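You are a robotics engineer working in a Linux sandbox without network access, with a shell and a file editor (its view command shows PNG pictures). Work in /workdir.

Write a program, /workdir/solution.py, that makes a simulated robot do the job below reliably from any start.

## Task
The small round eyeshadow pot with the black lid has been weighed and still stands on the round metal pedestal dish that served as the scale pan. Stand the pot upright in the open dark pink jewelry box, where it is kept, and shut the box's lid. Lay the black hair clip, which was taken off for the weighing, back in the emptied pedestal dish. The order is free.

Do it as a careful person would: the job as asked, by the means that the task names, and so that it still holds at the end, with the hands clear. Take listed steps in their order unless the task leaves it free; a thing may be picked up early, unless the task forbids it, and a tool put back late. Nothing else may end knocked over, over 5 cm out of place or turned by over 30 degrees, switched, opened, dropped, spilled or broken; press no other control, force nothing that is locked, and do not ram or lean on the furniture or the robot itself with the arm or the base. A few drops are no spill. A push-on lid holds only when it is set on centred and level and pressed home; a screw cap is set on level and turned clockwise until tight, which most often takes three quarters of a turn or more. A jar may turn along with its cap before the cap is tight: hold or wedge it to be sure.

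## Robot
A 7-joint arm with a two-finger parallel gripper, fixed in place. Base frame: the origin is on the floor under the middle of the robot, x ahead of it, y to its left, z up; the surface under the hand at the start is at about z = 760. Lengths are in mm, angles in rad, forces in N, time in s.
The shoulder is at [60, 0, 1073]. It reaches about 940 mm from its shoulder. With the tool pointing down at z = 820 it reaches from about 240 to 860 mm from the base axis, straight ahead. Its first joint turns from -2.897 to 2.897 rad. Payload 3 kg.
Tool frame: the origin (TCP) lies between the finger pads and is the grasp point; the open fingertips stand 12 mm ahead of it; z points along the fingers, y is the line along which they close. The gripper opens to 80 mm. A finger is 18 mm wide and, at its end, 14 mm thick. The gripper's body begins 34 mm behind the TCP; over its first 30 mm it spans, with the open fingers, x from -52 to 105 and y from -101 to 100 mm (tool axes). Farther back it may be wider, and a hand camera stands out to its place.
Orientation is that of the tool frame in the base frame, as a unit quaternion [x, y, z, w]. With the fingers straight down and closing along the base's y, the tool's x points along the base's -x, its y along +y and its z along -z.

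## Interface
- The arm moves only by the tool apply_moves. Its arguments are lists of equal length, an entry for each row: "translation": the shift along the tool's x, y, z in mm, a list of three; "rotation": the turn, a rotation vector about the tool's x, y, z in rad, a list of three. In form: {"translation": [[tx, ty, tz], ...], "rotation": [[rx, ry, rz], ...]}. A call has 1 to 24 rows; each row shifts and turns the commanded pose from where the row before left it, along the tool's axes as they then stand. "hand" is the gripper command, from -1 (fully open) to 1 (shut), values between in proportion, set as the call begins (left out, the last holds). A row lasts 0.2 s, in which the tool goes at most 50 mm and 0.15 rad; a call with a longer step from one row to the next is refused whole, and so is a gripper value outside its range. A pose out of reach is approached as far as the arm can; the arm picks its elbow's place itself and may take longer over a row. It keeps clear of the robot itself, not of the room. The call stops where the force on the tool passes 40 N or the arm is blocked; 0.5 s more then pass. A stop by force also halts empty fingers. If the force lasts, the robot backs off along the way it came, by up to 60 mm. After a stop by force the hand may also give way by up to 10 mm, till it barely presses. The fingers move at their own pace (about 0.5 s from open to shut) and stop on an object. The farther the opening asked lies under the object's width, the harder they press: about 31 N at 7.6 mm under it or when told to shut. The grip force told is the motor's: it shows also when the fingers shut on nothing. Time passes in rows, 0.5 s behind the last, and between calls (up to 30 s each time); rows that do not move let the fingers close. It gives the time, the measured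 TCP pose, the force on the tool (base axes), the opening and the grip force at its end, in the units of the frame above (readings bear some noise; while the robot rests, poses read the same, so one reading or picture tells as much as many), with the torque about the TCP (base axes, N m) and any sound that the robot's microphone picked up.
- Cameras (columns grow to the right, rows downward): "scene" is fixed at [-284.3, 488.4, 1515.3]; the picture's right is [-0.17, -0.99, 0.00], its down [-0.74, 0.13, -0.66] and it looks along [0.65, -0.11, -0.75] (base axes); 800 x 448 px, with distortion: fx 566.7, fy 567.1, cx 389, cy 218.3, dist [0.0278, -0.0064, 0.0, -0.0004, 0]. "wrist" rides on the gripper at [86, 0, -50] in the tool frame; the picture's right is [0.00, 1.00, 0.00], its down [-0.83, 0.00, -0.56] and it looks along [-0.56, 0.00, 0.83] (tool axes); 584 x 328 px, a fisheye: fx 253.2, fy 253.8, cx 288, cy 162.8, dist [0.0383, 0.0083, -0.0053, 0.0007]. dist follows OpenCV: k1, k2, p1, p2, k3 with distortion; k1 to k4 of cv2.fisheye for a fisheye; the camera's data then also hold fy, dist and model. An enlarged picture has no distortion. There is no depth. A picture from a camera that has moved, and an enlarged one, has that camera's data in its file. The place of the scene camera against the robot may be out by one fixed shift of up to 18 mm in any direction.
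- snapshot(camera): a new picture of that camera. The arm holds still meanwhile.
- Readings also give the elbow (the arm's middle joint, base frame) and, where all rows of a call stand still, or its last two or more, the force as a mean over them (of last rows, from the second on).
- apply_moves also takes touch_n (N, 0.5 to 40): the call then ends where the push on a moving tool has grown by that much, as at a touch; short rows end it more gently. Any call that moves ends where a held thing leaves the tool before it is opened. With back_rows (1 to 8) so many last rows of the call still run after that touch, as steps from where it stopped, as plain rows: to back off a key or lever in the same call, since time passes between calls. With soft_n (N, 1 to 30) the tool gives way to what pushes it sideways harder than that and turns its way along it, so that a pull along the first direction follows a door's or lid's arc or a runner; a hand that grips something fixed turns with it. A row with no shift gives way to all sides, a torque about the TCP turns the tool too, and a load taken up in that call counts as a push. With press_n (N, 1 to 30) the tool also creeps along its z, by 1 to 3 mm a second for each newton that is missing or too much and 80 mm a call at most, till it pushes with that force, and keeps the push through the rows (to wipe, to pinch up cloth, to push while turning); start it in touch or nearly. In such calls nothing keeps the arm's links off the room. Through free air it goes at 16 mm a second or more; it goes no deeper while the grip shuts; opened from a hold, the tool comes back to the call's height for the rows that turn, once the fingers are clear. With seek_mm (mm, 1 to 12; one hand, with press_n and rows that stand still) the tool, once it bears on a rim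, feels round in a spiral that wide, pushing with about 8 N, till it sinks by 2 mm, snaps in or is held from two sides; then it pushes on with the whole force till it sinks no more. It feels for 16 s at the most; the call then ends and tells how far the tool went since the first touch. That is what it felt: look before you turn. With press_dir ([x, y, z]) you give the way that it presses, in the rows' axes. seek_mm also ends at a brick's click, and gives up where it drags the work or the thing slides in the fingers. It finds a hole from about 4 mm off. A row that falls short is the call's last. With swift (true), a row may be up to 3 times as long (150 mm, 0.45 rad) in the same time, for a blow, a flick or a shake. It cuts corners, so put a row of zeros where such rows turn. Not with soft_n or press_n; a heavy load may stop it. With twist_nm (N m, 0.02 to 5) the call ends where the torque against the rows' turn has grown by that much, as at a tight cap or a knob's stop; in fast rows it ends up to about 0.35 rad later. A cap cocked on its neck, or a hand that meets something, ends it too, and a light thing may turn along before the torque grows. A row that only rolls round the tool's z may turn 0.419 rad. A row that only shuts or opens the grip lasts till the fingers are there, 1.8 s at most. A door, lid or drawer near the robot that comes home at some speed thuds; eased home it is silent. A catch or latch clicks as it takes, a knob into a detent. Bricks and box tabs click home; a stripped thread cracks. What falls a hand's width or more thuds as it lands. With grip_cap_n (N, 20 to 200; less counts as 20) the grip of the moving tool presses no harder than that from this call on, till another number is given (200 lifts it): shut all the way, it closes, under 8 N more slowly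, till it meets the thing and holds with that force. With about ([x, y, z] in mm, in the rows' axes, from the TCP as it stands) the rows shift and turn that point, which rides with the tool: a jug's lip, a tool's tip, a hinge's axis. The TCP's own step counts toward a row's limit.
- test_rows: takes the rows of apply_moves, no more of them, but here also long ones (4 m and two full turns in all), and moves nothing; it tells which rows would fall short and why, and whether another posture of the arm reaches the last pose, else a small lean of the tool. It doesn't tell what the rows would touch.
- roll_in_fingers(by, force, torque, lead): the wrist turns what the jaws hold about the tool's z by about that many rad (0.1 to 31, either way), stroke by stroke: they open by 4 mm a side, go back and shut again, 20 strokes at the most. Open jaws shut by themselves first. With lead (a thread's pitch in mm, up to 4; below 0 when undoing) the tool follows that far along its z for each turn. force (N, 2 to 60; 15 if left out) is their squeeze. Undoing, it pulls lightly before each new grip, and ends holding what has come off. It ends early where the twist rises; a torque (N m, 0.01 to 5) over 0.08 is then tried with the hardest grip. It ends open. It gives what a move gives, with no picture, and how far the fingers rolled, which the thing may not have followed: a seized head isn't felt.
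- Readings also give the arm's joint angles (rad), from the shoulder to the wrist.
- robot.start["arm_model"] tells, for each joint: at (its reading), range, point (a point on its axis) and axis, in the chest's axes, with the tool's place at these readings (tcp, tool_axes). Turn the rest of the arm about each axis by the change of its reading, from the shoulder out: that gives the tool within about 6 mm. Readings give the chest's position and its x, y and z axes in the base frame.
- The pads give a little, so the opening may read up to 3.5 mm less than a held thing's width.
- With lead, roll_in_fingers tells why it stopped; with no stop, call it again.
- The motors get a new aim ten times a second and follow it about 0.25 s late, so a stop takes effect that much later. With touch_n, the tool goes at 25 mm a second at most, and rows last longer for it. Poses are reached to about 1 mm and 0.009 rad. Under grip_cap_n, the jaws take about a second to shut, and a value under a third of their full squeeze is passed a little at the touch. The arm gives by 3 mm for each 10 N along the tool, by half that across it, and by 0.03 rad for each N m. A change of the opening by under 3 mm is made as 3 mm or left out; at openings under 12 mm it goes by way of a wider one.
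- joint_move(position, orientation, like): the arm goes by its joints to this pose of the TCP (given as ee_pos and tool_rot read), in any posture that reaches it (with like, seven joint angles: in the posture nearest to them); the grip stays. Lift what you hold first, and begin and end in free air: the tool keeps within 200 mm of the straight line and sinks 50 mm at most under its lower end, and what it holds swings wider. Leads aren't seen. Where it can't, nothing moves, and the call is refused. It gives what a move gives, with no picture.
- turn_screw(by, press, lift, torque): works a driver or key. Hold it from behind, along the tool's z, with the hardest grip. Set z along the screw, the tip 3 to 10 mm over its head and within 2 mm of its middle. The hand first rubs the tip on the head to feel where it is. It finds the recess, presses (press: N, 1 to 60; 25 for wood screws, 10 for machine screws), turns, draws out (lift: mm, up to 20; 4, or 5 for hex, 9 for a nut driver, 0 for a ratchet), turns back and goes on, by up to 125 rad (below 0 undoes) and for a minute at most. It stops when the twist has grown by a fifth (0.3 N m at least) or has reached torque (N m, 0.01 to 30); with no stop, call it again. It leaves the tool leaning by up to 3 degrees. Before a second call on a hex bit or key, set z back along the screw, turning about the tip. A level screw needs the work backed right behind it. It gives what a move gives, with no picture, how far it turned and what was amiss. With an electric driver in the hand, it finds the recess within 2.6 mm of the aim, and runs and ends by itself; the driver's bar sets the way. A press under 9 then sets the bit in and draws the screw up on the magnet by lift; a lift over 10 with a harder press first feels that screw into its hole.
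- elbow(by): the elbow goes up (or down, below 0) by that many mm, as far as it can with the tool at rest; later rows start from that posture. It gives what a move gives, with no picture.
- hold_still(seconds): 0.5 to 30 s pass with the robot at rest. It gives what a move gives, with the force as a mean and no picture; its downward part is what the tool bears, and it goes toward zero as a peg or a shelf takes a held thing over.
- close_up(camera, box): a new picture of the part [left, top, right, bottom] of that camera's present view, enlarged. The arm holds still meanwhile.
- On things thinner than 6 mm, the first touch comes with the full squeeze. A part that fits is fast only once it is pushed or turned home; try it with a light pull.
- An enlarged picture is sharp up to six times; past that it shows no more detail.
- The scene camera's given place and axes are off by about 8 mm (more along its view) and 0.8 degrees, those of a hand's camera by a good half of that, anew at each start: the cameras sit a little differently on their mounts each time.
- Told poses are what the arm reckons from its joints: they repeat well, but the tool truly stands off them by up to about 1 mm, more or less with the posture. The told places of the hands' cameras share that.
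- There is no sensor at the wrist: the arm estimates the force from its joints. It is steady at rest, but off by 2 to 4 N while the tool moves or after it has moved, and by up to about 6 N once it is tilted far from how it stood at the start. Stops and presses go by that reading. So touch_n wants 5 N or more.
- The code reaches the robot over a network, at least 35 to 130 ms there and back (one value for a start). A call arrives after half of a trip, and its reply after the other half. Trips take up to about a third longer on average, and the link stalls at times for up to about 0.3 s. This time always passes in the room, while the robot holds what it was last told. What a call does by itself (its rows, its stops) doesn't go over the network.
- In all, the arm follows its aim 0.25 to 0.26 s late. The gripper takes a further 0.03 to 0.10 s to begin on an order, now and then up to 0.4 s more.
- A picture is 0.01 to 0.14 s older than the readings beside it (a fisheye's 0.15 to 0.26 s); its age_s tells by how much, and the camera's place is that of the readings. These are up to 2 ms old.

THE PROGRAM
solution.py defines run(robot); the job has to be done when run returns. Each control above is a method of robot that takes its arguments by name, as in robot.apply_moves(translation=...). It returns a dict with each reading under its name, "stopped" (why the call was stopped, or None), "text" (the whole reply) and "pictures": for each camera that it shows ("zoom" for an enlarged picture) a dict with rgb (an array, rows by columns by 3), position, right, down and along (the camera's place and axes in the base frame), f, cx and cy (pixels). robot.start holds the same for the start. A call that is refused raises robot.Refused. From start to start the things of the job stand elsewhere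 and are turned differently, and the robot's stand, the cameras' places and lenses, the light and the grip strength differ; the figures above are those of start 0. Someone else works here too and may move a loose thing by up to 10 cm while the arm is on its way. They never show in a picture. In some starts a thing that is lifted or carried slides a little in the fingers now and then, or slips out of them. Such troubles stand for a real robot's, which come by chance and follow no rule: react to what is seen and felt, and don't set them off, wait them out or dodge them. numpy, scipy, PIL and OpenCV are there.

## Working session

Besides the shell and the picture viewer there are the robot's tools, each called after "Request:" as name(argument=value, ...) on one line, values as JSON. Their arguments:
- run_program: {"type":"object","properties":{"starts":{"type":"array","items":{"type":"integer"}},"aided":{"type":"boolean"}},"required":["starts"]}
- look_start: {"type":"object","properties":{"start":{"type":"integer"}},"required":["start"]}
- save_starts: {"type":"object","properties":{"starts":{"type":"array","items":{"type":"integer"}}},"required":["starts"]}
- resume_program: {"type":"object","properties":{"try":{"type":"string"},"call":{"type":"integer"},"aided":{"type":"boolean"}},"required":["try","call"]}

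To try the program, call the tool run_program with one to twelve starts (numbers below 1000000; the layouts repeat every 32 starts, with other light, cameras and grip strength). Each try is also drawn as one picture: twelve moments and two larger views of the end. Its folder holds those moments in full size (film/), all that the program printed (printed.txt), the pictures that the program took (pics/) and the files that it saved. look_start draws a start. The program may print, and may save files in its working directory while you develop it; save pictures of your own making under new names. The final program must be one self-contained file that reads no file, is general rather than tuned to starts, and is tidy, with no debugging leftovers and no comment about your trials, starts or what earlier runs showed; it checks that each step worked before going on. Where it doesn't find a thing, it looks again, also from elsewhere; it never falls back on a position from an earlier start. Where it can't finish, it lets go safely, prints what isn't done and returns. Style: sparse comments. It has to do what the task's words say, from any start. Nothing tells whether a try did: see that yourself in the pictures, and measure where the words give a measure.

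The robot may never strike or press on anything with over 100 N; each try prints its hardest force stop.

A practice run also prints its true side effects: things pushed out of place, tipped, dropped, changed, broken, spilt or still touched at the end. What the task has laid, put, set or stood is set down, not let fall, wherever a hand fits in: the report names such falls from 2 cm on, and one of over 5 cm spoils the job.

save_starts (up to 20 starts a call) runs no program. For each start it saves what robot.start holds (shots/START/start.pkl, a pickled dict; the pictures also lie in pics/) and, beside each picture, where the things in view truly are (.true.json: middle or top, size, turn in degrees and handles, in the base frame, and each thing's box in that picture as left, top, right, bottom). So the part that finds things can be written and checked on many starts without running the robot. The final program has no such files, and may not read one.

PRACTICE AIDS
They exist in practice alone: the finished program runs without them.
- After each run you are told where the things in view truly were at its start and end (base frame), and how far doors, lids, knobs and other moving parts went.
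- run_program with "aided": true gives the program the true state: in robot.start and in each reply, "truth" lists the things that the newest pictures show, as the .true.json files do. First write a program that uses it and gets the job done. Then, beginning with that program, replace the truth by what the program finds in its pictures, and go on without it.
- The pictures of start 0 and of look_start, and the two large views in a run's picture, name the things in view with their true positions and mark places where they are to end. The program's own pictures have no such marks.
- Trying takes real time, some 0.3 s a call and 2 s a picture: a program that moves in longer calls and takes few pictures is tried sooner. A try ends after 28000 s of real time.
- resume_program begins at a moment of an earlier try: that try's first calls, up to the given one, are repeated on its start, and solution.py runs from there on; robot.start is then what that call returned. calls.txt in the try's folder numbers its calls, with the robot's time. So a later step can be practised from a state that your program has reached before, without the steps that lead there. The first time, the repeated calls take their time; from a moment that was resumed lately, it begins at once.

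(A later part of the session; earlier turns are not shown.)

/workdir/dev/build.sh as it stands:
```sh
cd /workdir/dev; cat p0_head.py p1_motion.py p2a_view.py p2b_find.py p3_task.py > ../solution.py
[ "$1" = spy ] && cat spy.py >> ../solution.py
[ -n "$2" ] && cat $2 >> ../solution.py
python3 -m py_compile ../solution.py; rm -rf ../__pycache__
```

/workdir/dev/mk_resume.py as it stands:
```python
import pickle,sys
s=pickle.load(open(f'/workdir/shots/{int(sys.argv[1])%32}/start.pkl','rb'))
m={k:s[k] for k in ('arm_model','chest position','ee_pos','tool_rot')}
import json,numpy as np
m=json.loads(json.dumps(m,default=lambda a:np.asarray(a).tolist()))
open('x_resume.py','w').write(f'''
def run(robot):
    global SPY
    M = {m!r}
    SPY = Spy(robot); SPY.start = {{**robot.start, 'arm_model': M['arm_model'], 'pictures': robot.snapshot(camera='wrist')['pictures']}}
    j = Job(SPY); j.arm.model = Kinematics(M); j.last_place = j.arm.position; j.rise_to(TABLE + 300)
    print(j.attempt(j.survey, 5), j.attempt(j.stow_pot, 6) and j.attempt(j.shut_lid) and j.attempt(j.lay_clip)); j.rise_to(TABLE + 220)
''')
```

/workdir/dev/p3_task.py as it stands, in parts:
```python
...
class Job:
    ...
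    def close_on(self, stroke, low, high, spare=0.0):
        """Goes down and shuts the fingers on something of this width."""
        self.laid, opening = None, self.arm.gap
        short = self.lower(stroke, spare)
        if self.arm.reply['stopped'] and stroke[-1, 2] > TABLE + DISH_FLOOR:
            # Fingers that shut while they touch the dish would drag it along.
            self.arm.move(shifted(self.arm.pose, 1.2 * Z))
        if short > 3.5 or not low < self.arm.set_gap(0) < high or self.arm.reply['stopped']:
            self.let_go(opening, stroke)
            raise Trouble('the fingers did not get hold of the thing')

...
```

```bash
cd /workdir; for r in 054_start14; do echo == $r; cat runs/$r/printed.txt; cut -c1-170 runs/$r/log.txt | tail -n +8; done
```

```text
== 054_start14
True True
[18 t347] survey [384.9 379.5] [-0.5 -1.8  9.5] [0. 0. 0.]
[20 t352] see_dish [385.1 379.5] 71
[22 t354] see_clip [361.1 405.6 837.5] 43
call 26 stopped in row 12: the force on the tool changed by as much as was asked; the commanded pose now lies on the r
[26 t364] lower short 0.5 at [360.8 405.9 853.5] [132.8  -0.    0.3] gap 0.0 f [1.5, -1.0, 1.2]
[28 t369] lay_clip False
[30 t372] see_dish [384.7 379.2] 72
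[32 t374] see_clip [385.5 380.  837.5] 45
[35 t380] see_clip [385.9 381.1 837.5] 43
call 37 stopped in row 11: the force on the tool changed by as much as was asked; the commanded pose now lies on the r
[37 t388] lower short 0.3 at [385.6 381.2 846.3] [-136.7    0.    -0. ] gap 36.0 f [1.0, -0.8, 2.0]
[39 t390] close_on 10.2 z 847.6
[42 t394] see_dish [385.5 380.2] 56
call 44 stopped in row 12: the force on the tool changed by as much as was asked; the commanded pose now lies on the r
[44 t400] lower short 0.0 at [385.8 380.9 847.6] [-136.7    0.    -0. ] gap 10.2 f [1.5, -1.3, 1.6]
[46 t403] lay_clip False
[48 t406] see_dish [384.9 379.6] 69
[48 t406] lay_clip True
```

```bash
cd /workdir; for r in 054_start14 053_start6; do echo == $r; tail -n 16 runs/$r/joints.txt | sed -E 's/\[[^]]*\] //' | cut -c1-120; done; ls runs/054_start14/pics | tail -8
```

```text
== 054_start14
28 [384.1, 379.8, 921.2] [0.916, -0.4, -0.001, 0.001] [129.0, 87.1, 1380.0] 0.0
29 [385.3, 380.3, 1034.8] [0.939, -0.344, -0.001, 0.002] [96.0, 36.9, 1394.9] 0.0
31 [385.5, 380.8, 1006.9] [0.939, -0.344, -0.001, 0.002] [102.9, 47.1, 1392.9] 0.0
33 [385.5, 380.8, 1007.0] [0.939, -0.344, -0.001, 0.002] [102.9, 47.1, 1392.9] 36.0
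34 [385.5, 380.4, 950.2] [0.924, 0.382, 0.0, 0.002] [119.9, 72.0, 1386.1] 36.0
36 [385.7, 381.5, 850.6] [0.929, 0.369, 0.001, 0.002] [154.0, 130.0, 1357.2] 36.0
37 [385.6, 381.2, 846.3] [0.929, 0.369, 0.0, 0.0] [156.1, 132.9, 1356.0] 36.0
38 [385.7, 381.3, 847.6] [0.929, 0.369, 0.0, 0.0] [155.1, 132.0, 1356.0] 36.0
39 [385.7, 381.3, 847.6] [0.929, 0.369, 0.0, 0.0] [155.1, 132.0, 1356.0] 10.2
40 [385.3, 381.4, 891.9] [0.929, 0.369, 0.0, 0.0] [139.0, 105.1, 1372.0] 10.2
41 [384.7, 379.9, 892.1] [0.929, 0.369, 0.0, 0.0] [139.0, 102.9, 1373.1] 10.2
43 [385.3, 380.8, 852.3] [0.929, 0.369, 0.0, 0.0] [154.9, 127.2, 1358.0] 10.2
44 [385.8, 380.9, 847.6] [0.929, 0.369, 0.0, 0.0] [156.8, 129.9, 1356.1] 10.2
45 [385.8, 380.9, 847.6] [0.929, 0.369, 0.0, 0.0] [156.8, 129.9, 1356.1] 24.2
46 [384.9, 380.2, 892.1] [0.929, 0.369, 0.0, 0.0] [139.9, 103.1, 1373.3] 24.2
47 [385.8, 380.4, 1035.6] [0.94, 0.341, 0.0, -0.001] [96.0, 36.9, 1396.1] 24.2
== 053_start6
27 [415.3, 472.1, 921.7] [-0.656, 0.755, 0.001, -0.001] [178.1, 132.0, 1346.7] 0.0
28 [414.0, 472.3, 1035.1] [-0.643, 0.765, -0.002, -0.001] [146.1, 101.1, 1371.8] 0.0
30 [415.1, 471.8, 1007.1] [-0.643, 0.765, -0.002, -0.001] [153.2, 107.0, 1367.0] 0.0
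32 [415.0, 471.9, 1007.3] [-0.643, 0.765, -0.002, -0.001] [153.2, 107.0, 1367.0] 36.0
33 [415.4, 469.9, 951.3] [-0.661, 0.75, -0.001, 0.001] [169.0, 120.9, 1355.9] 36.0
35 [415.2, 469.0, 850.8] [-0.655, 0.756, -0.001, 0.001] [201.0, 157.0, 1322.0] 36.0
36 [415.0, 468.9, 846.4] [-0.655, 0.756, -0.001, 0.0] [203.1, 157.9, 1320.0] 36.0
37 [414.9, 468.9, 849.0] [-0.655, 0.756, -0.001, 0.001] [202.0, 157.1, 1322.0] 36.0
38 [415.0, 469.0, 849.1] [-0.655, 0.756, -0.001, 0.001] [202.0, 157.1, 1322.0] 10.0
39 [414.8, 469.4, 893.5] [-0.655, 0.756, -0.001, 0.001] [187.0, 139.9, 1339.0] 10.0
40 [414.8, 471.1, 893.8] [0.747, -0.665, -0.002, 0.001] [191.0, 138.3, 1338.0] 10.0
42 [413.8, 471.1, 853.4] [0.747, -0.665, -0.002, 0.001] [206.2, 152.0, 1322.1] 10.0
43 [413.9, 471.3, 849.0] [0.747, -0.665, -0.002, 0.001] [208.1, 154.0, 1319.9] 10.0
44 [413.9, 471.3, 848.9] [0.75, -0.662, -0.002, 0.001] [208.1, 154.0, 1319.9] 24.0
45 [413.4, 470.8, 894.1] [0.75, -0.662, -0.002, 0.001] [190.9, 137.1, 1338.9] 24.0
46 [413.3, 470.7, 1034.1] [0.766, -0.643, -0.003, -0.002] [147.0, 96.9, 1373.0] 24.0
230_zoom.json
230_zoom.png
234_zoom.json
234_zoom.png
241_zoom.json
241_zoom.png
248_zoom.json
248_zoom.png
```

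View /workdir/runs/054_start14/film.png

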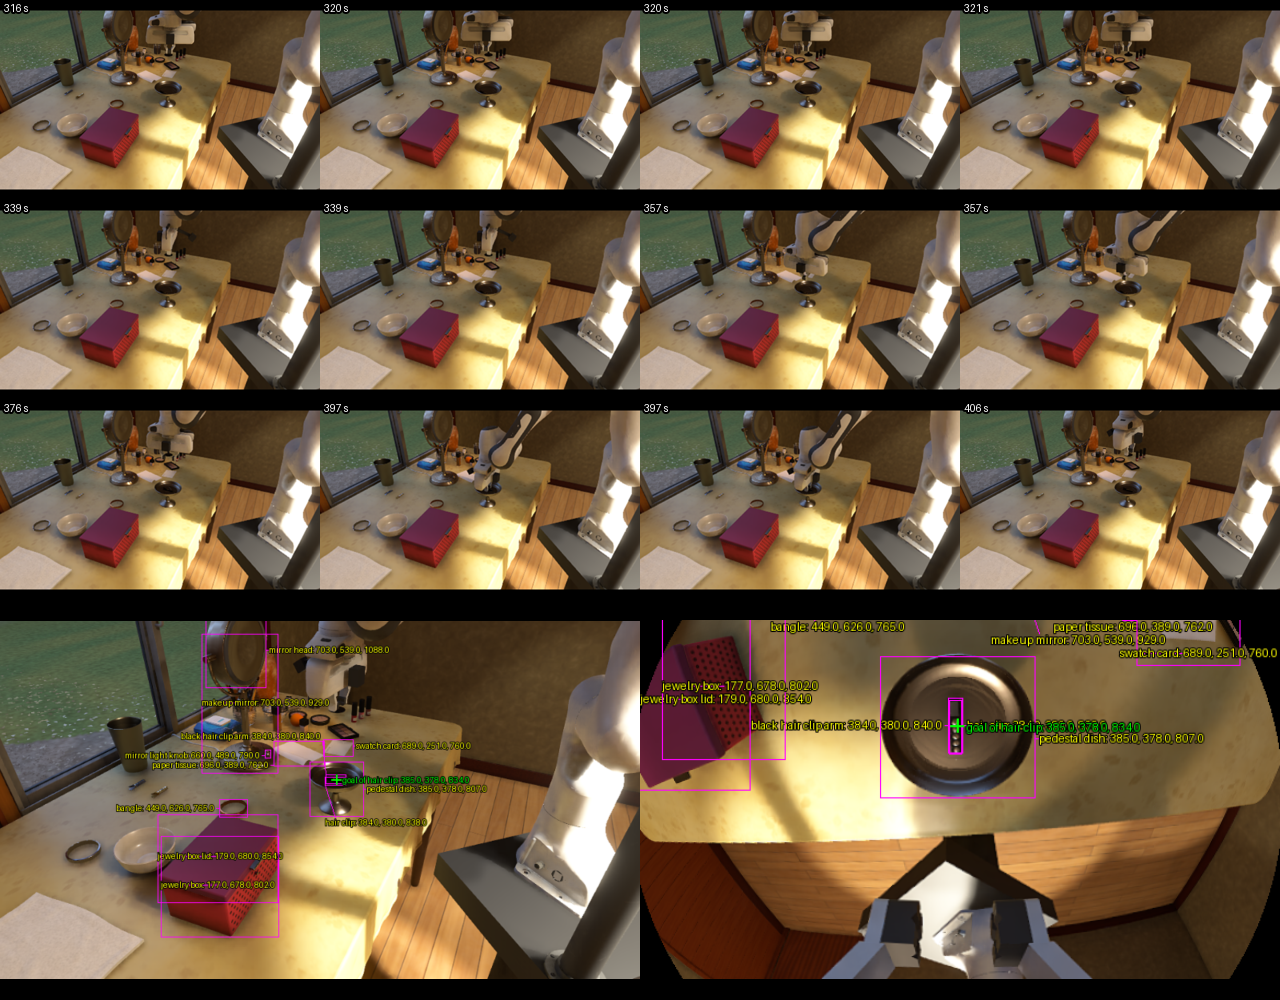

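```bash
cd /workdir/dev; sed -i 's/shifted(self.arm.pose, 1.2 \* Z)/shifted(self.arm.pose, 2 * Z)/' p3_task.py; python3 mk_resume.py 26; sed -i 's/j.attempt(j.stow_pot, 6)/j.attempt(j.stow_pot, 9)/' x_resume.py; bash build.sh spy x_resume.py
```

```text
(no output)
```

Request:
resume_program(try="049_start26", call=29, aided=true)

```text
start 26: the program ran to its end; ended at 296 s after 115 calls; force stops 0; side effects: none; picture: runs/055_start26/film.png
truly, at the start (base frame, mm): eyeshadow pot middle [590.0, -42.0, 844.0], turned -90.0 degrees; jewelry box lid middle [512.0, 401.0, 910.0], turned to 100.0 degrees (shut 0.0, open 100.0); hair clip middle [492.0, 277.0, 764.0], turned 30.0 degrees; clip stand top [590.0, -42.0, 834.0], turned -90.0 degrees; black hair clip arm middle [492.0, 277.0, 766.0], turned to -0.0 degrees (shut 0.0, open 24.0); jewelry box middle [599.0, 422.0, 802.0], turned 104.0 degrees
truly, at the end (base frame, mm): jewelry box lid middle [596.0, 421.0, 854.0], turned to -0.0 degrees (shut 0.0, open 100.0); hair clip middle [587.0, -42.0, 838.0], turned 44.0 degrees; clip stand top [590.0, -42.0, 834.0], turned -90.0 degrees; black hair clip arm middle [587.0, -42.0, 840.0], turned to -0.0 degrees (shut 0.0, open 24.0); pedestal dish middle [590.0, -42.0, 807.0], turned -90.0 degrees; mirror head middle [928.0, -116.0, 1088.0], turned to -0.0 degrees (shut 0.0, open 180.0); bangle middle [810.0, 88.0, 765.0], turned -90.0 degrees; mirror light knob middle [862.0, -121.0, 790.0], turned to 0.0 degrees (shut 0.0, open 120.0); paper tissue middle [817.0, -217.0, 762.0], its own corners [[759.0, -152.0, 762.0], [731.0, -241.0, 760.0], [874.0, -286.0, 760.0], [902.0, -190.0, 760.0]], 100% lying open; swatch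 card middle [715.0, -310.0, 760.0], turned -84.0 degrees; makeup mirror middle [928.0, -116.0, 929.0], turned -90.0 degrees
truly, parts that move: jewelry box lid turns from 0 (shut) to 100 (open) degrees: 100 at the start, -0 to 100 on the way, -0 at the end; black hair clip arm turns from 0 (shut) to 24 (open) degrees: -0 at the start, -0 to -0 on the way, -0 at the end; mirror head turns from 0 (shut) to 180 (open) degrees: -0 at the start, -0 to -0 on the way, -0 at the end; mirror light knob turns from 0 (shut) to 120 (open) degrees: 0 at the start, 0 to 0 on the way, 0 at the end; palette lid turns from 0 (shut) to 135 (open) degrees: -0 at the start, -0 to -0 on the way, -0 at the end; gold hair clip arm turns from 0 (shut) to 24 (open) degrees: -0 at the start, -0 to -0 on the way, -0 at the end
stow_pot: the pot is not where it was
True True
```

```bash
cd /workdir; for r in 055_start26; do echo == $r; cat runs/$r/printed.txt; grep -vE "see_dish|box_from|check_box|^call.*stopped" runs/$r/log.txt | cut -c1-170; done
```

```text
== 055_start26
stow_pot: the pot is not where it was
True True
[17 t91] survey [590.4 -41.9] [-1.5 -3.2  7.2] [ 0.1 -0.   0. ]
[28 t111] find_pot Pot(centre=array([637.3, 309.1, 772.5]), up=array([-0., -0., -1.]))
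[31 t117] see_pot TROUBLE the pot is not where it was
[31 t117] stow_pot TROUBLE the pot is not where it was
[43 t138] find_pot Pot(centre=array([638.1, 309.5, 772.5]), up=array([-0., -0., -1.]))
[46 t144] see_pot Pot(centre=array([638.1, 308.7, 772.5]), up=array([-0., -0., -1.]))
[48 t152] lower short 0.0 at [638.6 308.2 786. ] [-80.   49.2   8.7] gap 59.5 f [1.8, 2.4, -3.0]
[49 t153] close_on 42.2 z 786.3
[53 t166] lower short 1.0 at [587. -28. 862.] [-74.9 -29.   -7.9] gap 42.2 f [1.1, 0.2, 2.0]
[55 t170] stow_pot False
[58 t175] find_pot Pot(centre=array([585.7, -16.3, 846.5]), up=array([0., 0., 1.]))
[61 t186] see_pot Pot(centre=array([585.7, -17.9, 846.5]), up=array([0., 0., 1.]))
[63 t193] lower short 0.2 at [585.8 -17.4 860.2] [-80.  -13.8  -2.4] gap 59.2 f [1.0, -2.2, 0.1]
[64 t194] close_on 44.2 z 860.2
[70 t214] lower short 0.8 at [589.1 457.1 803.7] [-163.8   13.7   17.9] gap 44.2 f [-0.1, 0.2, 0.9]
[72 t218] stow_pot False
[75 t223] find_pot Pot(centre=array([588.3, 465.9, 777.5]), up=array([0., 0., 1.]))
[75 t223] stow_pot True
[83 t242] shut_lid False
[90 t255] lower short 4.7 at [644.  433.1 878.7] [14.3  0.1  0. ] gap 0.0 f [1.1, 0.3, 1.4]
call 93 heard: click
[95 t261] shut_lid True
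[99 t265] see_clip [492.9 277.5 763.5] 30
[102 t269] see_clip [492.7 277.8 763.5] 29
[104 t277] lower short 0.4 at [492.5 277.8 772.4] [29.1 -0.   0.1] gap 35.8 f [0.0, -0.7, 0.1]
[105 t278] close_on 10.2 z 772.3
[110 t290] lower short -0.1 at [588.9 -42.1 846.2] [44.3 -0.   0.1] gap 10.2 f [0.7, 0.5, -0.6]
[112 t294] lay_clip False
[114 t296] lay_clip True
```

```bash
cd /workdir/dev; bash build.sh; cd ..; wc -l solution.py; awk 'length>118{print FILENAME": "FNR": "length}' solution.py; grep -nE "SPY|LOG|pickle|open\(|truth" solution.py; python3 -m pyflakes solution.py 2>&1 | head; python3 - <<'EOF'
import ast,re,collections
s=open('/workdir/solution.py').read(); t=ast.parse(s)
names=[n.name for n in ast.walk(t) if isinstance(n,(ast.FunctionDef,ast.ClassDef))]
for n in t.body:
    if isinstance(n,ast.Assign): names+=[x.id for tt in n.targets for x in ast.walk(tt) if isinstance(x,ast.Name)]
print([n for n in set(names) if len(re.findall(r'\b'+n+r'\b',s))<2])
EOF
diff dev/bak7_p3.py dev/p3_task.py; diff dev/bak7_p2b.py dev/p2b_find.py
```

```text
1590 solution.py
python3.13: No module named pyflakes
['__call__']
160a161,168
> def clip_touching(arm, room, clip):
>     """Shut fingers come down on the clip's back, on the side away from the dish's wall."""
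>     yaw, inward = grid(np.radians(np.arange(0, 360, 90)) + clip.yaw, (0, 0.1, 0.2))
>     spots = clip.centre + np.outer(inward, on_table(room.dish) - on_table(clip.centre))
>     poses = make_pose(spots + (CLIP_HEIGHT / 2 + TIP) * Z, hand_axes(yaw))
>     return Task(from_above(poses, 70, 35, 0), 10 * inward + turn_cost(arm, poses), [room], hand_balls(0), 1, 4)
> 
> 
243c251
<             self.arm.move(shifted(self.arm.pose, 2.8 * Z))
---
>             self.arm.move(shifted(self.arm.pose, 2 * Z))
505,506c513,516
<                 if self.laid is None:
<                     print('The pot fell into the box, too deep to be taken again; it may be upside down.')
---
>                 if not self.pot.upright:
>                     print('Not done: the pot is upside down in the box, too deep to be taken again.')
>                 elif self.laid is None:
>                     print('The pot fell into the box, too deep to be taken again.')
557a568,578
>     def draw_clip_in(self):
>         """Draws a clip that lies too near the dish's wall for the fingers to the middle."""
>         arm = self.arm
>         arm.set_gap(0)
>         task = clip_touching(arm, self.room, self.clip)
>         stroke = task.strokes[arm.approach(self.room, task)]
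>         self.lower(stroke, 4)
>         pressed = shifted(arm.pose, -1.8 * Z)
>         arm.move([pressed, shifted(pressed, self.room.dish - on_table(self.clip.centre))], step=3)
>         self.rise_to(stroke[0, 2])
> 
567,568c588,589
<                     print('The clip fell into the dish, too near its wall to be taken again.')
<                     return True
---
>                     self.draw_clip_in()
>                     return False
228,230c228,231
<         pots = [Pot(self.floor + POT_HEIGHT / 2 * Z, up) for up in (Z, -Z)]
<         score, pot = self.matches(pots, self.half, self.CELL)[0]
<         return score, Pot(pot.centre, Z)
---
>         """Upside down, the pot shows a narrower top."""
>         upright, capsized = (self.match(Pot(self.floor + POT_HEIGHT / 2 * Z, up), self.half, self.CELL)
>                              for up in (Z, -Z))
>         return max(upright[0], capsized[0]), (capsized if capsized[0] > upright[0] + 0.06 else upright)[1]
```

Request:
run_program(starts=[324,325,326,327,328,329,330,331,332,333,334,335], aided=false)

```text
start 324: the program ran to its end; ended at 136 s after 70 calls; force stops 1, the hardest at 40 N; side effects: none; picture: runs/056_start324/film.png
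truly, at the start (base frame, mm): eyeshadow pot middle [445.0, 431.0, 844.0], turned -45.0 degrees; case top [196.0, 700.0, 765.0], turned -139.0 degrees; jewelry box lid middle [254.0, 635.0, 910.0], turned to 100.0 degrees (shut 0.0, open 100.0); hair clip middle [413.0, 280.0, 764.0], turned -41.0 degrees; clip stand top [445.0, 431.0, 834.0], turned -45.0 degrees; eyeshadow pot lid middle [445.0, 431.0, 854.0], turned -45.0 degrees; jewelry box middle [194.0, 702.0, 802.0], turned -139.0 degrees; pedestal dish middle [445.0, 431.0, 807.0], turned -45.0 degrees
truly, at the end (base frame, mm): jewelry box lid middle [196.0, 700.0, 854.0], turned to -0.0 degrees (shut 0.0, open 100.0); hair clip middle [443.0, 431.0, 838.0], turned -51.0 degrees; clip stand top [445.0, 431.0, 834.0], turned -45.0 degrees; black hair clip arm middle [443.0, 431.0, 840.0], turned to -0.0 degrees (shut 0.0, open 24.0); pedestal dish middle [445.0, 431.0, 807.0], turned -45.0 degrees; mirror head middle [773.0, 539.0, 1088.0], turned to -0.0 degrees (shut 0.0, open 180.0); bangle middle [508.0, 678.0, 765.0], turned -45.0 degrees; mirror light knob middle [730.0, 489.0, 790.0], turned to 0.0 degrees (shut 0.0, open 120.0); makeup mirror middle [773.0, 539.0, 929.0], turned -45.0 degrees; paper tissue middle [766.0, 390.0, 762.0], its own corners [[679.0, 394.0, 762.0], [723.0, 311.0, 760.0], [856.0, 381.0, 760.0], [807.0, 468.0, 760.0]], 100% lying open; jewelry box middle [194.0, 702.0, 802.0], turned -139.0 degrees
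truly, parts that move: jewelry box lid turns from 0 (shut) to 100 (open) degrees: 100 at the start, -0 to 100 on the way, -0 at the end; black hair clip arm turns from 0 (shut) to 24 (open) degrees: -0 at the start, -0 to -0 on the way, -0 at the end; mirror head turns from 0 (shut) to 180 (open) degrees: -0 at the start, -0 to -0 on the way, -0 at the end; mirror light knob turns from 0 (shut) to 120 (open) degrees: 0 at the start, 0 to 0 on the way, 0 at the end; gold hair clip arm turns from 0 (shut) to 24 (open) degrees: -0 at the start, -0 to -0 on the way, -0 at the end

start 325: the program ran to its end; ended at 138 s after 73 calls; force stops 0; side effects: none; picture: runs/056_start325/film.png
truly, at the start (base frame, mm): eyeshadow pot middle [361.0, 417.0, 844.0], turned -45.0 degrees; case top [104.0, 603.0, 765.0], turned 37.0 degrees; jewelry box lid middle [52.0, 672.0, 910.0], turned to 100.0 degrees (shut 0.0, open 100.0); hair clip middle [326.0, 272.0, 764.0], turned 8.0 degrees; clip stand top [361.0, 417.0, 834.0], turned -45.0 degrees; eyeshadow pot lid middle [361.0, 417.0, 854.0], turned -45.0 degrees; jewelry box middle [106.0, 601.0, 802.0], turned 37.0 degrees
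truly, at the end (base frame, mm): jewelry box lid middle [104.0, 603.0, 854.0], turned to -0.0 degrees (shut 0.0, open 100.0); hair clip middle [359.0, 416.0, 838.0], turned 37.0 degrees; clip stand top [361.0, 417.0, 834.0], turned -45.0 degrees; black hair clip arm middle [358.0, 416.0, 840.0], turned to -0.0 degrees (shut 0.0, open 24.0); pedestal dish middle [361.0, 417.0, 807.0], turned -45.0 degrees; bangle middle [424.0, 665.0, 765.0], turned -45.0 degrees; jewelry box middle [106.0, 601.0, 802.0], turned 37.0 degrees
truly, parts that move: jewelry box lid turns from 0 (shut) to 100 (open) degrees: 100 at the start, -0 to 100 on the way, -0 at the end; black hair clip arm turns from 0 (shut) to 24 (open) degrees: -0 at the start, -0 to -0 on the way, -0 at the end; mirror head turns from 0 (shut) to 180 (open) degrees: -0 at the start, -0 to -0 on the way, -0 at the end; mirror light knob turns from 0 (shut) to 120 (open) degrees: 0 at the start, 0 to 0 on the way, 0 at the end

start 326: the program ran to its end; ended at 150 s after 74 calls; force stops 0; side effects: none; picture: runs/056_start326/film.png
truly, at the start (base frame, mm): eyeshadow pot middle [415.0, 472.0, 844.0], turned -45.0 degrees; case top [52.0, 639.0, 765.0], turned 179.0 degrees; jewelry box lid middle [50.0, 552.0, 910.0], turned to 100.0 degrees (shut 0.0, open 100.0); hair clip middle [315.0, 529.0, 764.0], turned 22.0 degrees; clip stand top [415.0, 472.0, 834.0], turned -45.0 degrees; eyeshadow pot lid middle [415.0, 472.0, 854.0], turned -45.0 degrees
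truly, at the end (base frame, mm): case top [52.0, 639.0, 765.0], turned 179.0 degrees; jewelry box lid middle [52.0, 639.0, 854.0], turned to -0.0 degrees (shut 0.0, open 100.0); hair clip middle [411.0, 472.0, 838.0], turned 11.0 degrees; clip stand top [415.0, 472.0, 834.0], turned -45.0 degrees; black hair clip arm middle [411.0, 472.0, 840.0], turned to -0.0 degrees (shut 0.0, open 24.0); pedestal dish middle [415.0, 472.0, 807.0], turned -45.0 degrees; mirror head middle [738.0, 574.0, 1088.0], turned to -0.0 degrees (shut 0.0, open 180.0); bangle middle [479.0, 719.0, 765.0], turned -45.0 degrees; mirror light knob middle [695.0, 524.0, 790.0], turned to 0.0 degrees (shut 0.0, open 120.0); makeup mirror middle [738.0, 574.0, 929.0], turned -45.0 degrees; paper tissue middle [731.0, 425.0, 762.0], its own corners [[644.0, 429.0, 762.0], [688.0, 346.0, 760.0], [820.0, 416.0, 760.0], [772.0, 503.0, 760.0]], 100% lying open
truly, parts that move: jewelry box lid turns from 0 (shut) to 100 (open) degrees: 100 at the start, -0 to 100 on the way, -0 at the end; black hair clip arm turns from 0 (shut) to 24 (open) degrees: -0 at the start, -0 to -0 on the way, -0 at the end; mirror head turns from 0 (shut) to 180 (open) degrees: -0 at the start, -0 to -0 on the way, -0 at the end; mirror light knob turns from 0 (shut) to 120 (open) degrees: 0 at the start, 0 to 0 on the way, 0 at the end; gold hair clip arm turns from 0 (shut) to 24 (open) degrees: -0 at the start, -0 to -0 on the way, -0 at the end

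start 327: the program ran to its end; ended at 138 s after 73 calls; force stops 0; side effects: none; picture: runs/056_start327/film.png
truly, at the start (base frame, mm): eyeshadow pot middle [413.0, 421.0, 844.0], turned -45.0 degrees; case top [181.0, 723.0, 765.0], turned 7.0 degrees; jewelry box lid middle [170.0, 809.0, 910.0], turned to 100.0 degrees (shut 0.0, open 100.0); hair clip middle [385.0, 547.0, 764.0], turned -78.0 degrees; clip stand top [413.0, 421.0, 834.0], turned -45.0 degrees
truly, at the end (base frame, mm): case top [181.0, 723.0, 765.0], turned 7.0 degrees; jewelry box lid middle [181.0, 722.0, 854.0], turned to -0.0 degrees (shut 0.0, open 100.0); hair clip middle [413.0, 421.0, 838.0], turned -7.0 degrees; clip stand top [414.0, 421.0, 834.0], turned -45.0 degrees; black hair clip arm middle [412.0, 421.0, 840.0], turned to -0.0 degrees (shut 0.0, open 24.0); pedestal dish middle [414.0, 421.0, 807.0], turned -45.0 degrees; mirror head middle [738.0, 575.0, 1088.0], turned to -0.0 degrees (shut 0.0, open 180.0); bangle middle [477.0, 668.0, 765.0], turned -45.0 degrees; mirror light knob middle [695.0, 524.0, 790.0], turned to 0.0 degrees (shut 0.0, open 120.0); paper tissue middle [731.0, 425.0, 762.0], its own corners [[644.0, 429.0, 762.0], [687.0, 347.0, 760.0], [820.0, 417.0, 760.0], [772.0, 504.0, 760.0]], 100% lying open; makeup mirror middle [738.0, 575.0, 929.0], turned -45.0 degrees; swatch card middle [724.0, 287.0, 760.0], turned -39.0 degrees
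truly, parts that move: jewelry box lid turns from 0 (shut) to 100 (open) degrees: 100 at the start, -0 to 100 on the way, -0 at the end; black hair clip arm turns from 0 (shut) to 24 (open) degrees: -0 at the start, -0 to -0 on the way, -0 at the end; mirror head turns from 0 (shut) to 180 (open) degrees: -0 at the start, -0 to -0 on the way, -0 at the end; mirror light knob turns from 0 (shut) to 120 (open) degrees: 0 at the start, 0 to 0 on the way, 0 at the end; gold hair clip arm turns from 0 (shut) to 24 (open) degrees: -0 at the start, -0 to -0 on the way, -0 at the end; silver hair clip arm turns from 0 (shut) to 24 (open) degrees: -0 at the start, -0 to -0 on the way, -0 at the end

start 328: the program ran to its end; ended at 146 s after 71 calls; force stops 0; side effects: none; picture: runs/056_start328/film.png
truly, at the start (base frame, mm): eyeshadow pot middle [493.0, 341.0, 844.0], turned -45.0 degrees; case top [147.0, 586.0, 765.0], turned 170.0 degrees; jewelry box lid middle [131.0, 500.0, 910.0], turned to 100.0 degrees (shut 0.0, open 100.0); hair clip middle [298.0, 387.0, 764.0], turned -39.0 degrees; clip stand top [493.0, 341.0, 834.0], turned -45.0 degrees
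truly, at the end (base frame, mm): jewelry box lid middle [147.0, 586.0, 854.0], turned to -0.0 degrees (shut 0.0, open 100.0); hair clip middle [497.0, 340.0, 838.0], turned -38.0 degrees; clip stand top [493.0, 341.0, 834.0], turned -45.0 degrees; black hair clip arm middle [497.0, 340.0, 840.0], turned to -0.0 degrees (shut 0.0, open 24.0); pedestal dish middle [493.0, 341.0, 807.0], turned -45.0 degrees; mirror light knob middle [730.0, 489.0, 790.0], turned to 0.0 degrees (shut 0.0, open 120.0); bangle middle [557.0, 589.0, 765.0], turned -45.0 degrees; paper tissue middle [766.0, 390.0, 762.0], its own corners [[679.0, 394.0, 762.0], [723.0, 311.0, 760.0], [856.0, 381.0, 760.0], [807.0, 468.0, 760.0]], 100% lying open; swatch card middle [760.0, 251.0, 760.0], turned -39.0 degrees; makeup mirror middle [773.0, 539.0, 929.0], turned -45.0 degrees
truly, parts that move: jewelry box lid turns from 0 (shut) to 100 (open) degrees: 100 at the start, -0 to 100 on the way, -0 at the end; black hair clip arm turns from 0 (shut) to 24 (open) degrees: -0 at the start, -0 to -0 on the way, -0 at the end; mirror light knob turns from 0 (shut) to 120 (open) degrees: 0 at the start, 0 to 0 on the way, 0 at the end; palette lid turns from 0 (shut) to 135 (open) degrees: -0 at the start, -0 to -0 on the way, -0 at the end

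start 329: the program ran to its end; ended at 140 s after 74 calls; force stops 0; side effects: none; picture: runs/056_start329/film.png
truly, at the start (base frame, mm): eyeshadow pot middle [573.0, 40.0, 844.0], turned -90.0 degrees; case top [448.0, 412.0, 765.0], turned -95.0 degrees; jewelry box lid middle [534.0, 405.0, 910.0], turned to 100.0 degrees (shut 0.0, open 100.0); hair clip middle [457.0, 201.0, 764.0], turned 114.0 degrees; clip stand top [573.0, 40.0, 834.0], turned -90.0 degrees; eyeshadow pot lid middle [573.0, 40.0, 854.0], turned -90.0 degrees; pedestal dish middle [573.0, 40.0, 807.0], turned -90.0 degrees
truly, at the end (base frame, mm): jewelry box lid middle [448.0, 412.0, 854.0], turned to -0.0 degrees (shut 0.0, open 100.0); hair clip middle [574.0, 38.0, 838.0], turned 114.0 degrees; clip stand top [573.0, 40.0, 834.0], turned -90.0 degrees; black hair clip arm middle [574.0, 38.0, 840.0], turned to -0.0 degrees (shut 0.0, open 24.0); pedestal dish middle [573.0, 40.0, 807.0], turned -90.0 degrees; mirror head middle [878.0, -116.0, 1088.0], turned to -0.0 degrees (shut 0.0, open 180.0); bangle middle [793.0, 170.0, 765.0], turned -90.0 degrees; mirror light knob middle [812.0, -121.0, 790.0], turned to 0.0 degrees (shut 0.0, open 120.0); makeup mirror middle [878.0, -116.0, 929.0], turned -90.0 degrees; paper tissue middle [767.0, -217.0, 762.0], its own corners [[709.0, -152.0, 762.0], [681.0, -241.0, 760.0], [824.0, -286.0, 760.0], [852.0, -190.0, 760.0]], 100% lying open
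truly, parts that move: jewelry box lid turns from 0 (shut) to 100 (open) degrees: 100 at the start, -0 to 100 on the way, -0 at the end; black hair clip arm turns from 0 (shut) to 24 (open) degrees: -0 at the start, -0 to -0 on the way, -0 at the end; mirror head turns from 0 (shut) to 180 (open) degrees: -0 at the start, -0 to -0 on the way, -0 at the end; mirror light knob turns from 0 (shut) to 120 (open) degrees: 0 at the start, 0 to 0 on the way, 0 at the end; gold hair clip arm turns from 0 (shut) to 24 (open) degrees: -0 at the start, -0 to -0 on the way, -0 at the end

start 330: the program ran to its end; ended at 160 s after 75 calls; force stops 0; side effects: none; picture: runs/056_start330/film.png
truly, at the start (base frame, mm): eyeshadow pot middle [375.0, 503.0, 844.0], turned -45.0 degrees; case top [47.0, 757.0, 765.0], turned -151.0 degrees; jewelry box lid middle [88.0, 681.0, 910.0], turned to 100.0 degrees (shut 0.0, open 100.0); hair clip middle [163.0, 461.0, 764.0], turned 53.0 degrees; clip stand top [375.0, 503.0, 834.0], turned -45.0 degrees; black hair clip arm middle [163.0, 461.0, 766.0], turned to -0.0 degrees (shut 0.0, open 24.0); jewelry box middle [45.0, 759.0, 802.0], turned -151.0 degrees
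truly, at the end (base frame, mm): jewelry box lid middle [46.0, 757.0, 854.0], turned to -0.0 degrees (shut 0.0, open 100.0); hair clip middle [374.0, 502.0, 838.0], turned 54.0 degrees; clip stand top [375.0, 503.0, 834.0], turned -45.0 degrees; black hair clip arm middle [374.0, 502.0, 840.0], turned to -0.0 degrees (shut 0.0, open 24.0); pedestal dish middle [375.0, 503.0, 807.0], turned -45.0 degrees; mirror head middle [703.0, 610.0, 1088.0], turned to -0.0 degrees (shut 0.0, open 180.0); bangle middle [439.0, 750.0, 765.0], turned -45.0 degrees; mirror light knob middle [660.0, 559.0, 790.0], turned to 0.0 degrees (shut 0.0, open 120.0); makeup mirror middle [703.0, 610.0, 929.0], turned -45.0 degrees; paper tissue middle [696.0, 460.0, 762.0], its own corners [[609.0, 464.0, 762.0], [652.0, 382.0, 760.0], [785.0, 452.0, 760.0], [737.0, 539.0, 760.0]], 100% lying open
truly, parts that move: jewelry box lid turns from 0 (shut) to 100 (open) degrees: 100 at the start, -0 to 100 on the way, -0 at the end; black hair clip arm turns from 0 (shut) to 24 (open) degrees: -0 at the start, -0 to -0 on the way, -0 at the end; mirror head turns from 0 (shut) to 180 (open) degrees: -0 at the start, -0 to -0 on the way, -0 at the end; mirror light knob turns from 0 (shut) to 120 (open) degrees: 0 at the start, 0 to 0 on the way, 0 at the end; gold hair clip arm turns from 0 (shut) to 24 (open) degrees: -0 at the start, -0 to -0 on the way, -0 at the end

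start 331: the program ran to its end; ended at 148 s after 70 calls; force stops 0; side effects: none; picture: runs/056_start331/film.png
truly, at the start (base frame, mm): eyeshadow pot middle [540.0, -60.0, 844.0], turned -90.0 degrees; case top [470.0, 418.0, 765.0], turned 68.0 degrees; jewelry box lid middle [390.0, 450.0, 910.0], turned to 100.0 degrees (shut 0.0, open 100.0); hair clip middle [434.0, 180.0, 764.0], turned -54.0 degrees; clip stand top [540.0, -60.0, 834.0], turned -90.0 degrees; eyeshadow pot lid middle [540.0, -60.0, 854.0], turned -90.0 degrees; black hair clip arm middle [434.0, 180.0, 766.0], turned to -0.0 degrees (shut 0.0, open 24.0); pedestal dish middle [540.0, -60.0, 807.0], turned -90.0 degrees
truly, at the end (base frame, mm): jewelry box lid middle [470.0, 418.0, 854.0], turned to -0.0 degrees (shut 0.0, open 100.0); hair clip middle [539.0, -60.0, 838.0], turned 51.0 degrees; clip stand top [540.0, -61.0, 834.0], turned -90.0 degrees; black hair clip arm middle [539.0, -60.0, 840.0], turned to -0.0 degrees (shut 0.0, open 24.0); pedestal dish middle [540.0, -61.0, 807.0], turned -90.0 degrees; mirror head middle [878.0, -116.0, 1088.0], turned to -0.0 degrees (shut 0.0, open 180.0); mirror light knob middle [812.0, -121.0, 790.0], turned to 0.0 degrees (shut 0.0, open 120.0); bangle middle [760.0, 70.0, 765.0], turned -90.0 degrees; paper tissue middle [767.0, -217.0, 762.0], its own corners [[709.0, -152.0, 762.0], [681.0, -241.0, 760.0], [824.0, -286.0, 760.0], [852.0, -190.0, 760.0]], 100% lying open; swatch card middle [665.0, -310.0, 760.0], turned -84.0 degrees; makeup mirror middle [878.0, -116.0, 929.0], turned -90.0 degrees
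truly, parts that move: jewelry box lid turns from 0 (shut) to 100 (open) degrees: 100 at the start, -0 to 100 on the way, -0 at the end; black hair clip arm turns from 0 (shut) to 24 (open) degrees: -0 at the start, -0 to -0 on the way, -0 at the end; mirror head turns from 0 (shut) to 180 (open) degrees: -0 at the start, -0 to -0 on the way, -0 at the end; mirror light knob turns from 0 (shut) to 120 (open) degrees: 0 at the start, 0 to 0 on the way, 0 at the end; palette lid turns from 0 (shut) to 135 (open) degrees: -0 at the start, -0 to -0 on the way, -0 at the end

start 332: the program ran to its end; ended at 132 s after 72 calls; force stops 0; side effects: none; picture: runs/056_start332/film.png
truly, at the start (base frame, mm): eyeshadow pot middle [380.0, 384.0, 844.0], turned -45.0 degrees; case top [252.0, 601.0, 765.0], turned -26.0 degrees; jewelry box lid middle [289.0, 679.0, 910.0], turned to 100.0 degrees (shut 0.0, open 100.0); hair clip middle [149.0, 511.0, 764.0], turned 68.0 degrees; clip stand top [380.0, 384.0, 834.0], turned -45.0 degrees; eyeshadow pot lid middle [380.0, 384.0, 854.0], turned -45.0 degrees; pedestal dish middle [380.0, 384.0, 807.0], turned -45.0 degrees
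truly, at the end (base frame, mm): jewelry box lid middle [252.0, 601.0, 854.0], turned to -0.0 degrees (shut 0.0, open 100.0); hair clip middle [379.0, 383.0, 838.0], turned 53.0 degrees; clip stand top [380.0, 384.0, 834.0], turned -45.0 degrees; black hair clip arm middle [378.0, 383.0, 840.0], turned to -0.0 degrees (shut 0.0, open 24.0); pedestal dish middle [380.0, 384.0, 807.0], turned -45.0 degrees; jewelry box middle [250.0, 598.0, 802.0], turned -26.0 degrees; mirror head middle [703.0, 539.0, 1088.0], turned to -0.0 degrees (shut 0.0, open 180.0); bangle middle [443.0, 631.0, 765.0], turned -45.0 degrees; mirror light knob middle [660.0, 489.0, 790.0], turned to 0.0 degrees (shut 0.0, open 120.0); paper tissue middle [696.0, 389.0, 762.0], its own corners [[609.0, 394.0, 762.0], [652.0, 311.0, 760.0], [785.0, 381.0, 760.0], [737.0, 468.0, 760.0]], 100% lying open; makeup mirror middle [703.0, 539.0, 929.0], turned -45.0 degrees; swatch card middle [689.0, 251.0, 760.0], turned -39.0 degrees
truly, parts that move: jewelry box lid turns from 0 (shut) to 100 (open) degrees: 100 at the start, -0 to 100 on the way, -0 at the end; black hair clip arm turns from 0 (shut) to 24 (open) degrees: -0 at the start, -0 to -0 on the way, -0 at the end; mirror head turns from 0 (shut) to 180 (open) degrees: -0 at the start, -0 to -0 on the way, -0 at the end; mirror light knob turns from 0 (shut) to 120 (open) degrees: 0 at the start, 0 to 0 on the way, 0 at the end; gold hair clip arm turns from 0 (shut) to 24 (open) degrees: -0 at the start, -0 to -0 on the way, -0 at the end; silver hair clip arm turns from 0 (shut) to 24 (open) degrees: -0 at the start, -0 to -0 on the way, -0 at the end

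start 333: the program ran to its end; ended at 212 s after 107 calls; force stops 0; side effects: none; picture: runs/056_start333/film.png
truly, at the start (base frame, mm): eyeshadow pot middle [421.0, 414.0, 844.0], turned -45.0 degrees; case top [129.0, 639.0, 765.0], turned 95.0 degrees; jewelry box lid middle [43.0, 632.0, 910.0], turned to 100.0 degrees (shut 0.0, open 100.0); hair clip middle [282.0, 391.0, 764.0], turned 40.0 degrees; clip stand top [421.0, 414.0, 834.0], turned -45.0 degrees; eyeshadow pot lid middle [421.0, 414.0, 854.0], turned -45.0 degrees; jewelry box middle [132.0, 639.0, 802.0], turned 95.0 degrees; black hair clip arm middle [282.0, 391.0, 766.0], turned to -0.0 degrees (shut 0.0, open 24.0); pedestal dish middle [421.0, 414.0, 807.0], turned -45.0 degrees
truly, at the end (base frame, mm): jewelry box lid middle [130.0, 639.0, 854.0], turned to -0.0 degrees (shut 0.0, open 100.0); hair clip middle [416.0, 419.0, 838.0], turned -55.0 degrees; clip stand top [421.0, 414.0, 834.0], turned -45.0 degrees; black hair clip arm middle [416.0, 420.0, 840.0], turned to -0.0 degrees (shut 0.0, open 24.0); pedestal dish middle [421.0, 414.0, 807.0], turned -45.0 degrees; mirror head middle [738.0, 574.0, 1088.0], turned to -0.0 degrees (shut 0.0, open 180.0); bangle middle [484.0, 661.0, 765.0], turned -45.0 degrees; mirror light knob middle [695.0, 524.0, 790.0], turned to 0.0 degrees (shut 0.0, open 120.0); paper tissue middle [731.0, 425.0, 762.0], its own corners [[644.0, 429.0, 762.0], [688.0, 346.0, 760.0], [820.0, 416.0, 760.0], [772.0, 503.0, 760.0]], 100% lying open; makeup mirror middle [738.0, 574.0, 929.0], turned -45.0 degrees; swatch card middle [725.0, 287.0, 760.0], turned -39.0 degrees; jewelry box middle [132.0, 639.0, 802.0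], turned 95.0 degrees
truly, parts that move: jewelry box lid turns from 0 (shut) to 100 (open) degrees: 100 at the start, -0 to 100 on the way, -0 at the end; black hair clip arm turns from 0 (shut) to 24 (open) degrees: -0 at the start, -0 to -0 on the way, -0 at the end; mirror head turns from 0 (shut) to 180 (open) degrees: -0 at the start, -0 to -0 on the way, -0 at the end; mirror light knob turns from 0 (shut) to 120 (open) degrees: 0 at the start, 0 to 0 on the way, 0 at the end; palette lid turns from 0 (shut) to 135 (open) degrees: -0 at the start, -0 to -0 on the way, -0 at the end
lay_clip: the arm stopped on its way (stopped in row 8: the held thing left the tool; the commanded pose is now the measured one)
lay_clip: the fingers did not get hold of the thing

start 334: the program ran to its end; ended at 143 s after 75 calls; force stops 0; side effects: none; picture: runs/056_start334/film.png
truly, at the start (base frame, mm): eyeshadow pot middle [385.0, 378.0, 844.0], turned -45.0 degrees; case top [179.0, 680.0, 765.0], turned -40.0 degrees; jewelry box lid middle [235.0, 747.0, 910.0], turned to 100.0 degrees (shut 0.0, open 100.0); hair clip middle [227.0, 513.0, 764.0], turned -88.0 degrees; clip stand top [385.0, 378.0, 834.0], turned -45.0 degrees; black hair clip arm middle [227.0, 514.0, 766.0], turned to -0.0 degrees (shut 0.0, open 24.0)
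truly, at the end (base frame, mm): jewelry box lid middle [179.0, 680.0, 854.0], turned to -0.0 degrees (shut 0.0, open 100.0); hair clip middle [384.0, 376.0, 838.0], turned -88.0 degrees; clip stand top [385.0, 378.0, 834.0], turned -45.0 degrees; black hair clip arm middle [384.0, 376.0, 840.0], turned to -0.0 degrees (shut 0.0, open 24.0); pedestal dish middle [385.0, 378.0, 807.0], turned -45.0 degrees; mirror head middle [703.0, 539.0, 1088.0], turned to -0.0 degrees (shut 0.0, open 180.0); bangle middle [449.0, 626.0, 765.0], turned -45.0 degrees; mirror light knob middle [660.0, 489.0, 790.0], turned to 0.0 degrees (shut 0.0, open 120.0); paper tissue middle [696.0, 389.0, 762.0], its own corners [[608.0, 394.0, 762.0], [652.0, 311.0, 760.0], [785.0, 381.0, 760.0], [737.0, 468.0, 760.0]], 100% lying open; makeup mirror middle [703.0, 539.0, 929.0], turned -45.0 degrees; swatch card middle [689.0, 251.0, 760.0], turned -39.0 degrees; jewelry box middle [177.0, 678.0, 802.0], turned -40.0 degrees
truly, parts that move: jewelry box lid turns from 0 (shut) to 100 (open) degrees: 100 at the start, -0 to 100 on the way, -0 at the end; black hair clip arm turns from 0 (shut) to 24 (open) degrees: -0 at the start, -0 to -0 on the way, -0 at the end; mirror head turns from 0 (shut) to 180 (open) degrees: -0 at the start, -0 to -0 on the way, -0 at the end; mirror light knob turns from 0 (shut) to 120 (open) degrees: 0 at the start, 0 to 0 on the way, 0 at the end; gold hair clip arm turns from 0 (shut) to 24 (open) degrees: -0 at the start, -0 to -0 on the way, -0 at the end

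start 335: the program ran to its end; ended at 112 s after 30 calls; force stops 0; side effects: none; picture: runs/056_start335/film.png
truly, at the start (base frame, mm): eyeshadow pot middle [443.0, 391.0, 844.0], turned -45.0 degrees; jewelry box lid middle [191.0, 630.0, 910.0], turned to 100.0 degrees (shut 0.0, open 100.0); hair clip middle [161.0, 571.0, 764.0], turned -26.0 degrees; clip stand top [443.0, 391.0, 834.0], turned -45.0 degrees
truly, at the end (base frame, mm): eyeshadow pot middle [443.0, 391.0, 844.0], turned -45.0 degrees; jewelry box lid middle [191.0, 630.0, 910.0], turned to 100.0 degrees (shut 0.0, open 100.0); hair clip middle [161.0, 571.0, 764.0], turned -26.0 degrees; clip stand top [443.0, 391.0, 834.0], turned -45.0 degrees
truly, parts that move: jewelry box lid turns from 0 (shut) to 100 (open) degrees: 100 at the start, 100 to 100 on the way, 100 at the end
survey: there is no clear way for the hand
survey: the dish is not in sight
survey: the dish is not in sight
survey: the dish is not in sight
survey: the dish is not in sight
Not done: the pot is not in the box.
Not done: the box's lid is not shut.
Not done: the clip is not in the dish.
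```

```bash
cd /workdir; cat runs/056_start335/calls.txt | head -40; ls runs/056_start335/pics | tr '\n' ' '
```

```text
1 0.2 s snapshot
2 0.2 s snapshot
3 0.8 s snapshot
4 0.9 s snapshot
5 5.1 s snapshot
6 5.1 s snapshot
7 9.5 s snapshot
8 9.5 s snapshot
9 39.7 s snapshot
10 39.7 s snapshot
11 43.8 s snapshot
12 43.9 s snapshot
13 74.0 s snapshot
14 74.0 s snapshot
15 78.0 s snapshot
16 78.1 s snapshot
17 108.2 s snapshot
18 108.3 s snapshot
19 112.4 s snapshot
20 112.4 s snapshot
000_scene.json 000_scene.png 000_wrist.json 000_wrist.png 003_scene.json 003_scene.png 004_wrist.json 004_wrist.png 005_scene.json 005_scene.png 006_wrist.json 006_wrist.png 009_scene.json 009_scene.png 010_wrist.json 010_wrist.png 011_scene.json 011_scene.png 012_wrist.json 012_wrist.png 016_scene.json 016_scene.png 017_wrist.json 017_wrist.png 018_scene.json 018_scene.png 019_wrist.json 019_wrist.png 023_scene.json 023_scene.png 024_wrist.json 024_wrist.png 025_scene.json 025_scene.png 026_wrist.json 026_wrist.png 030_scene.json 030_scene.png 031_wrist.json 031_wrist.png 032_scene.json 032_scene.png 033_wrist.json 033_wrist.png 
```

View /workdir/runs/056_start335/film.png

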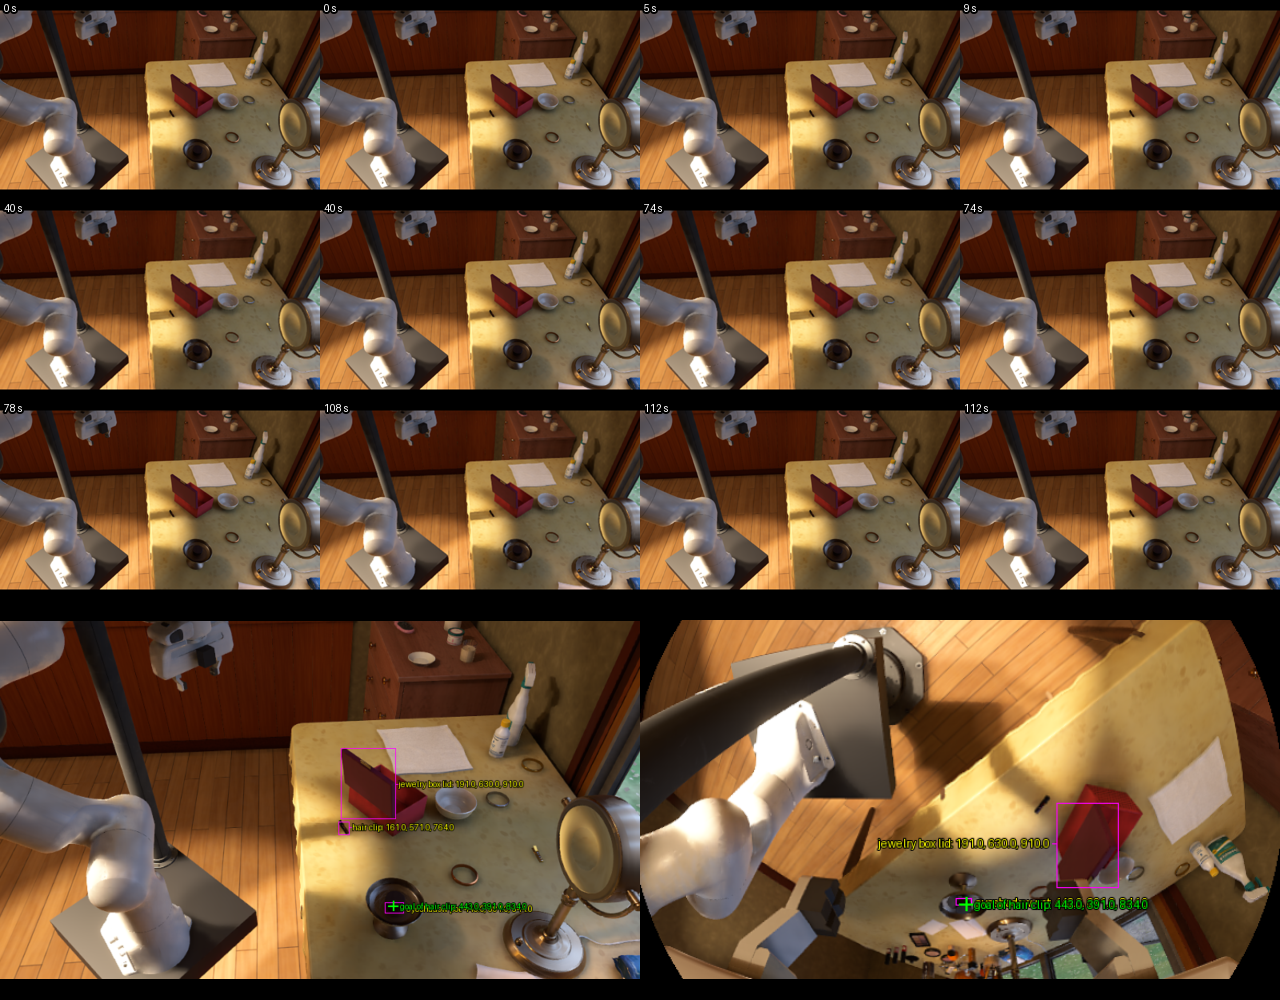

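Request:
save_starts(starts=[335])

```text
shots/335: start.pkl, pics/000_scene.true.json, pics/000_wrist.true.json
```

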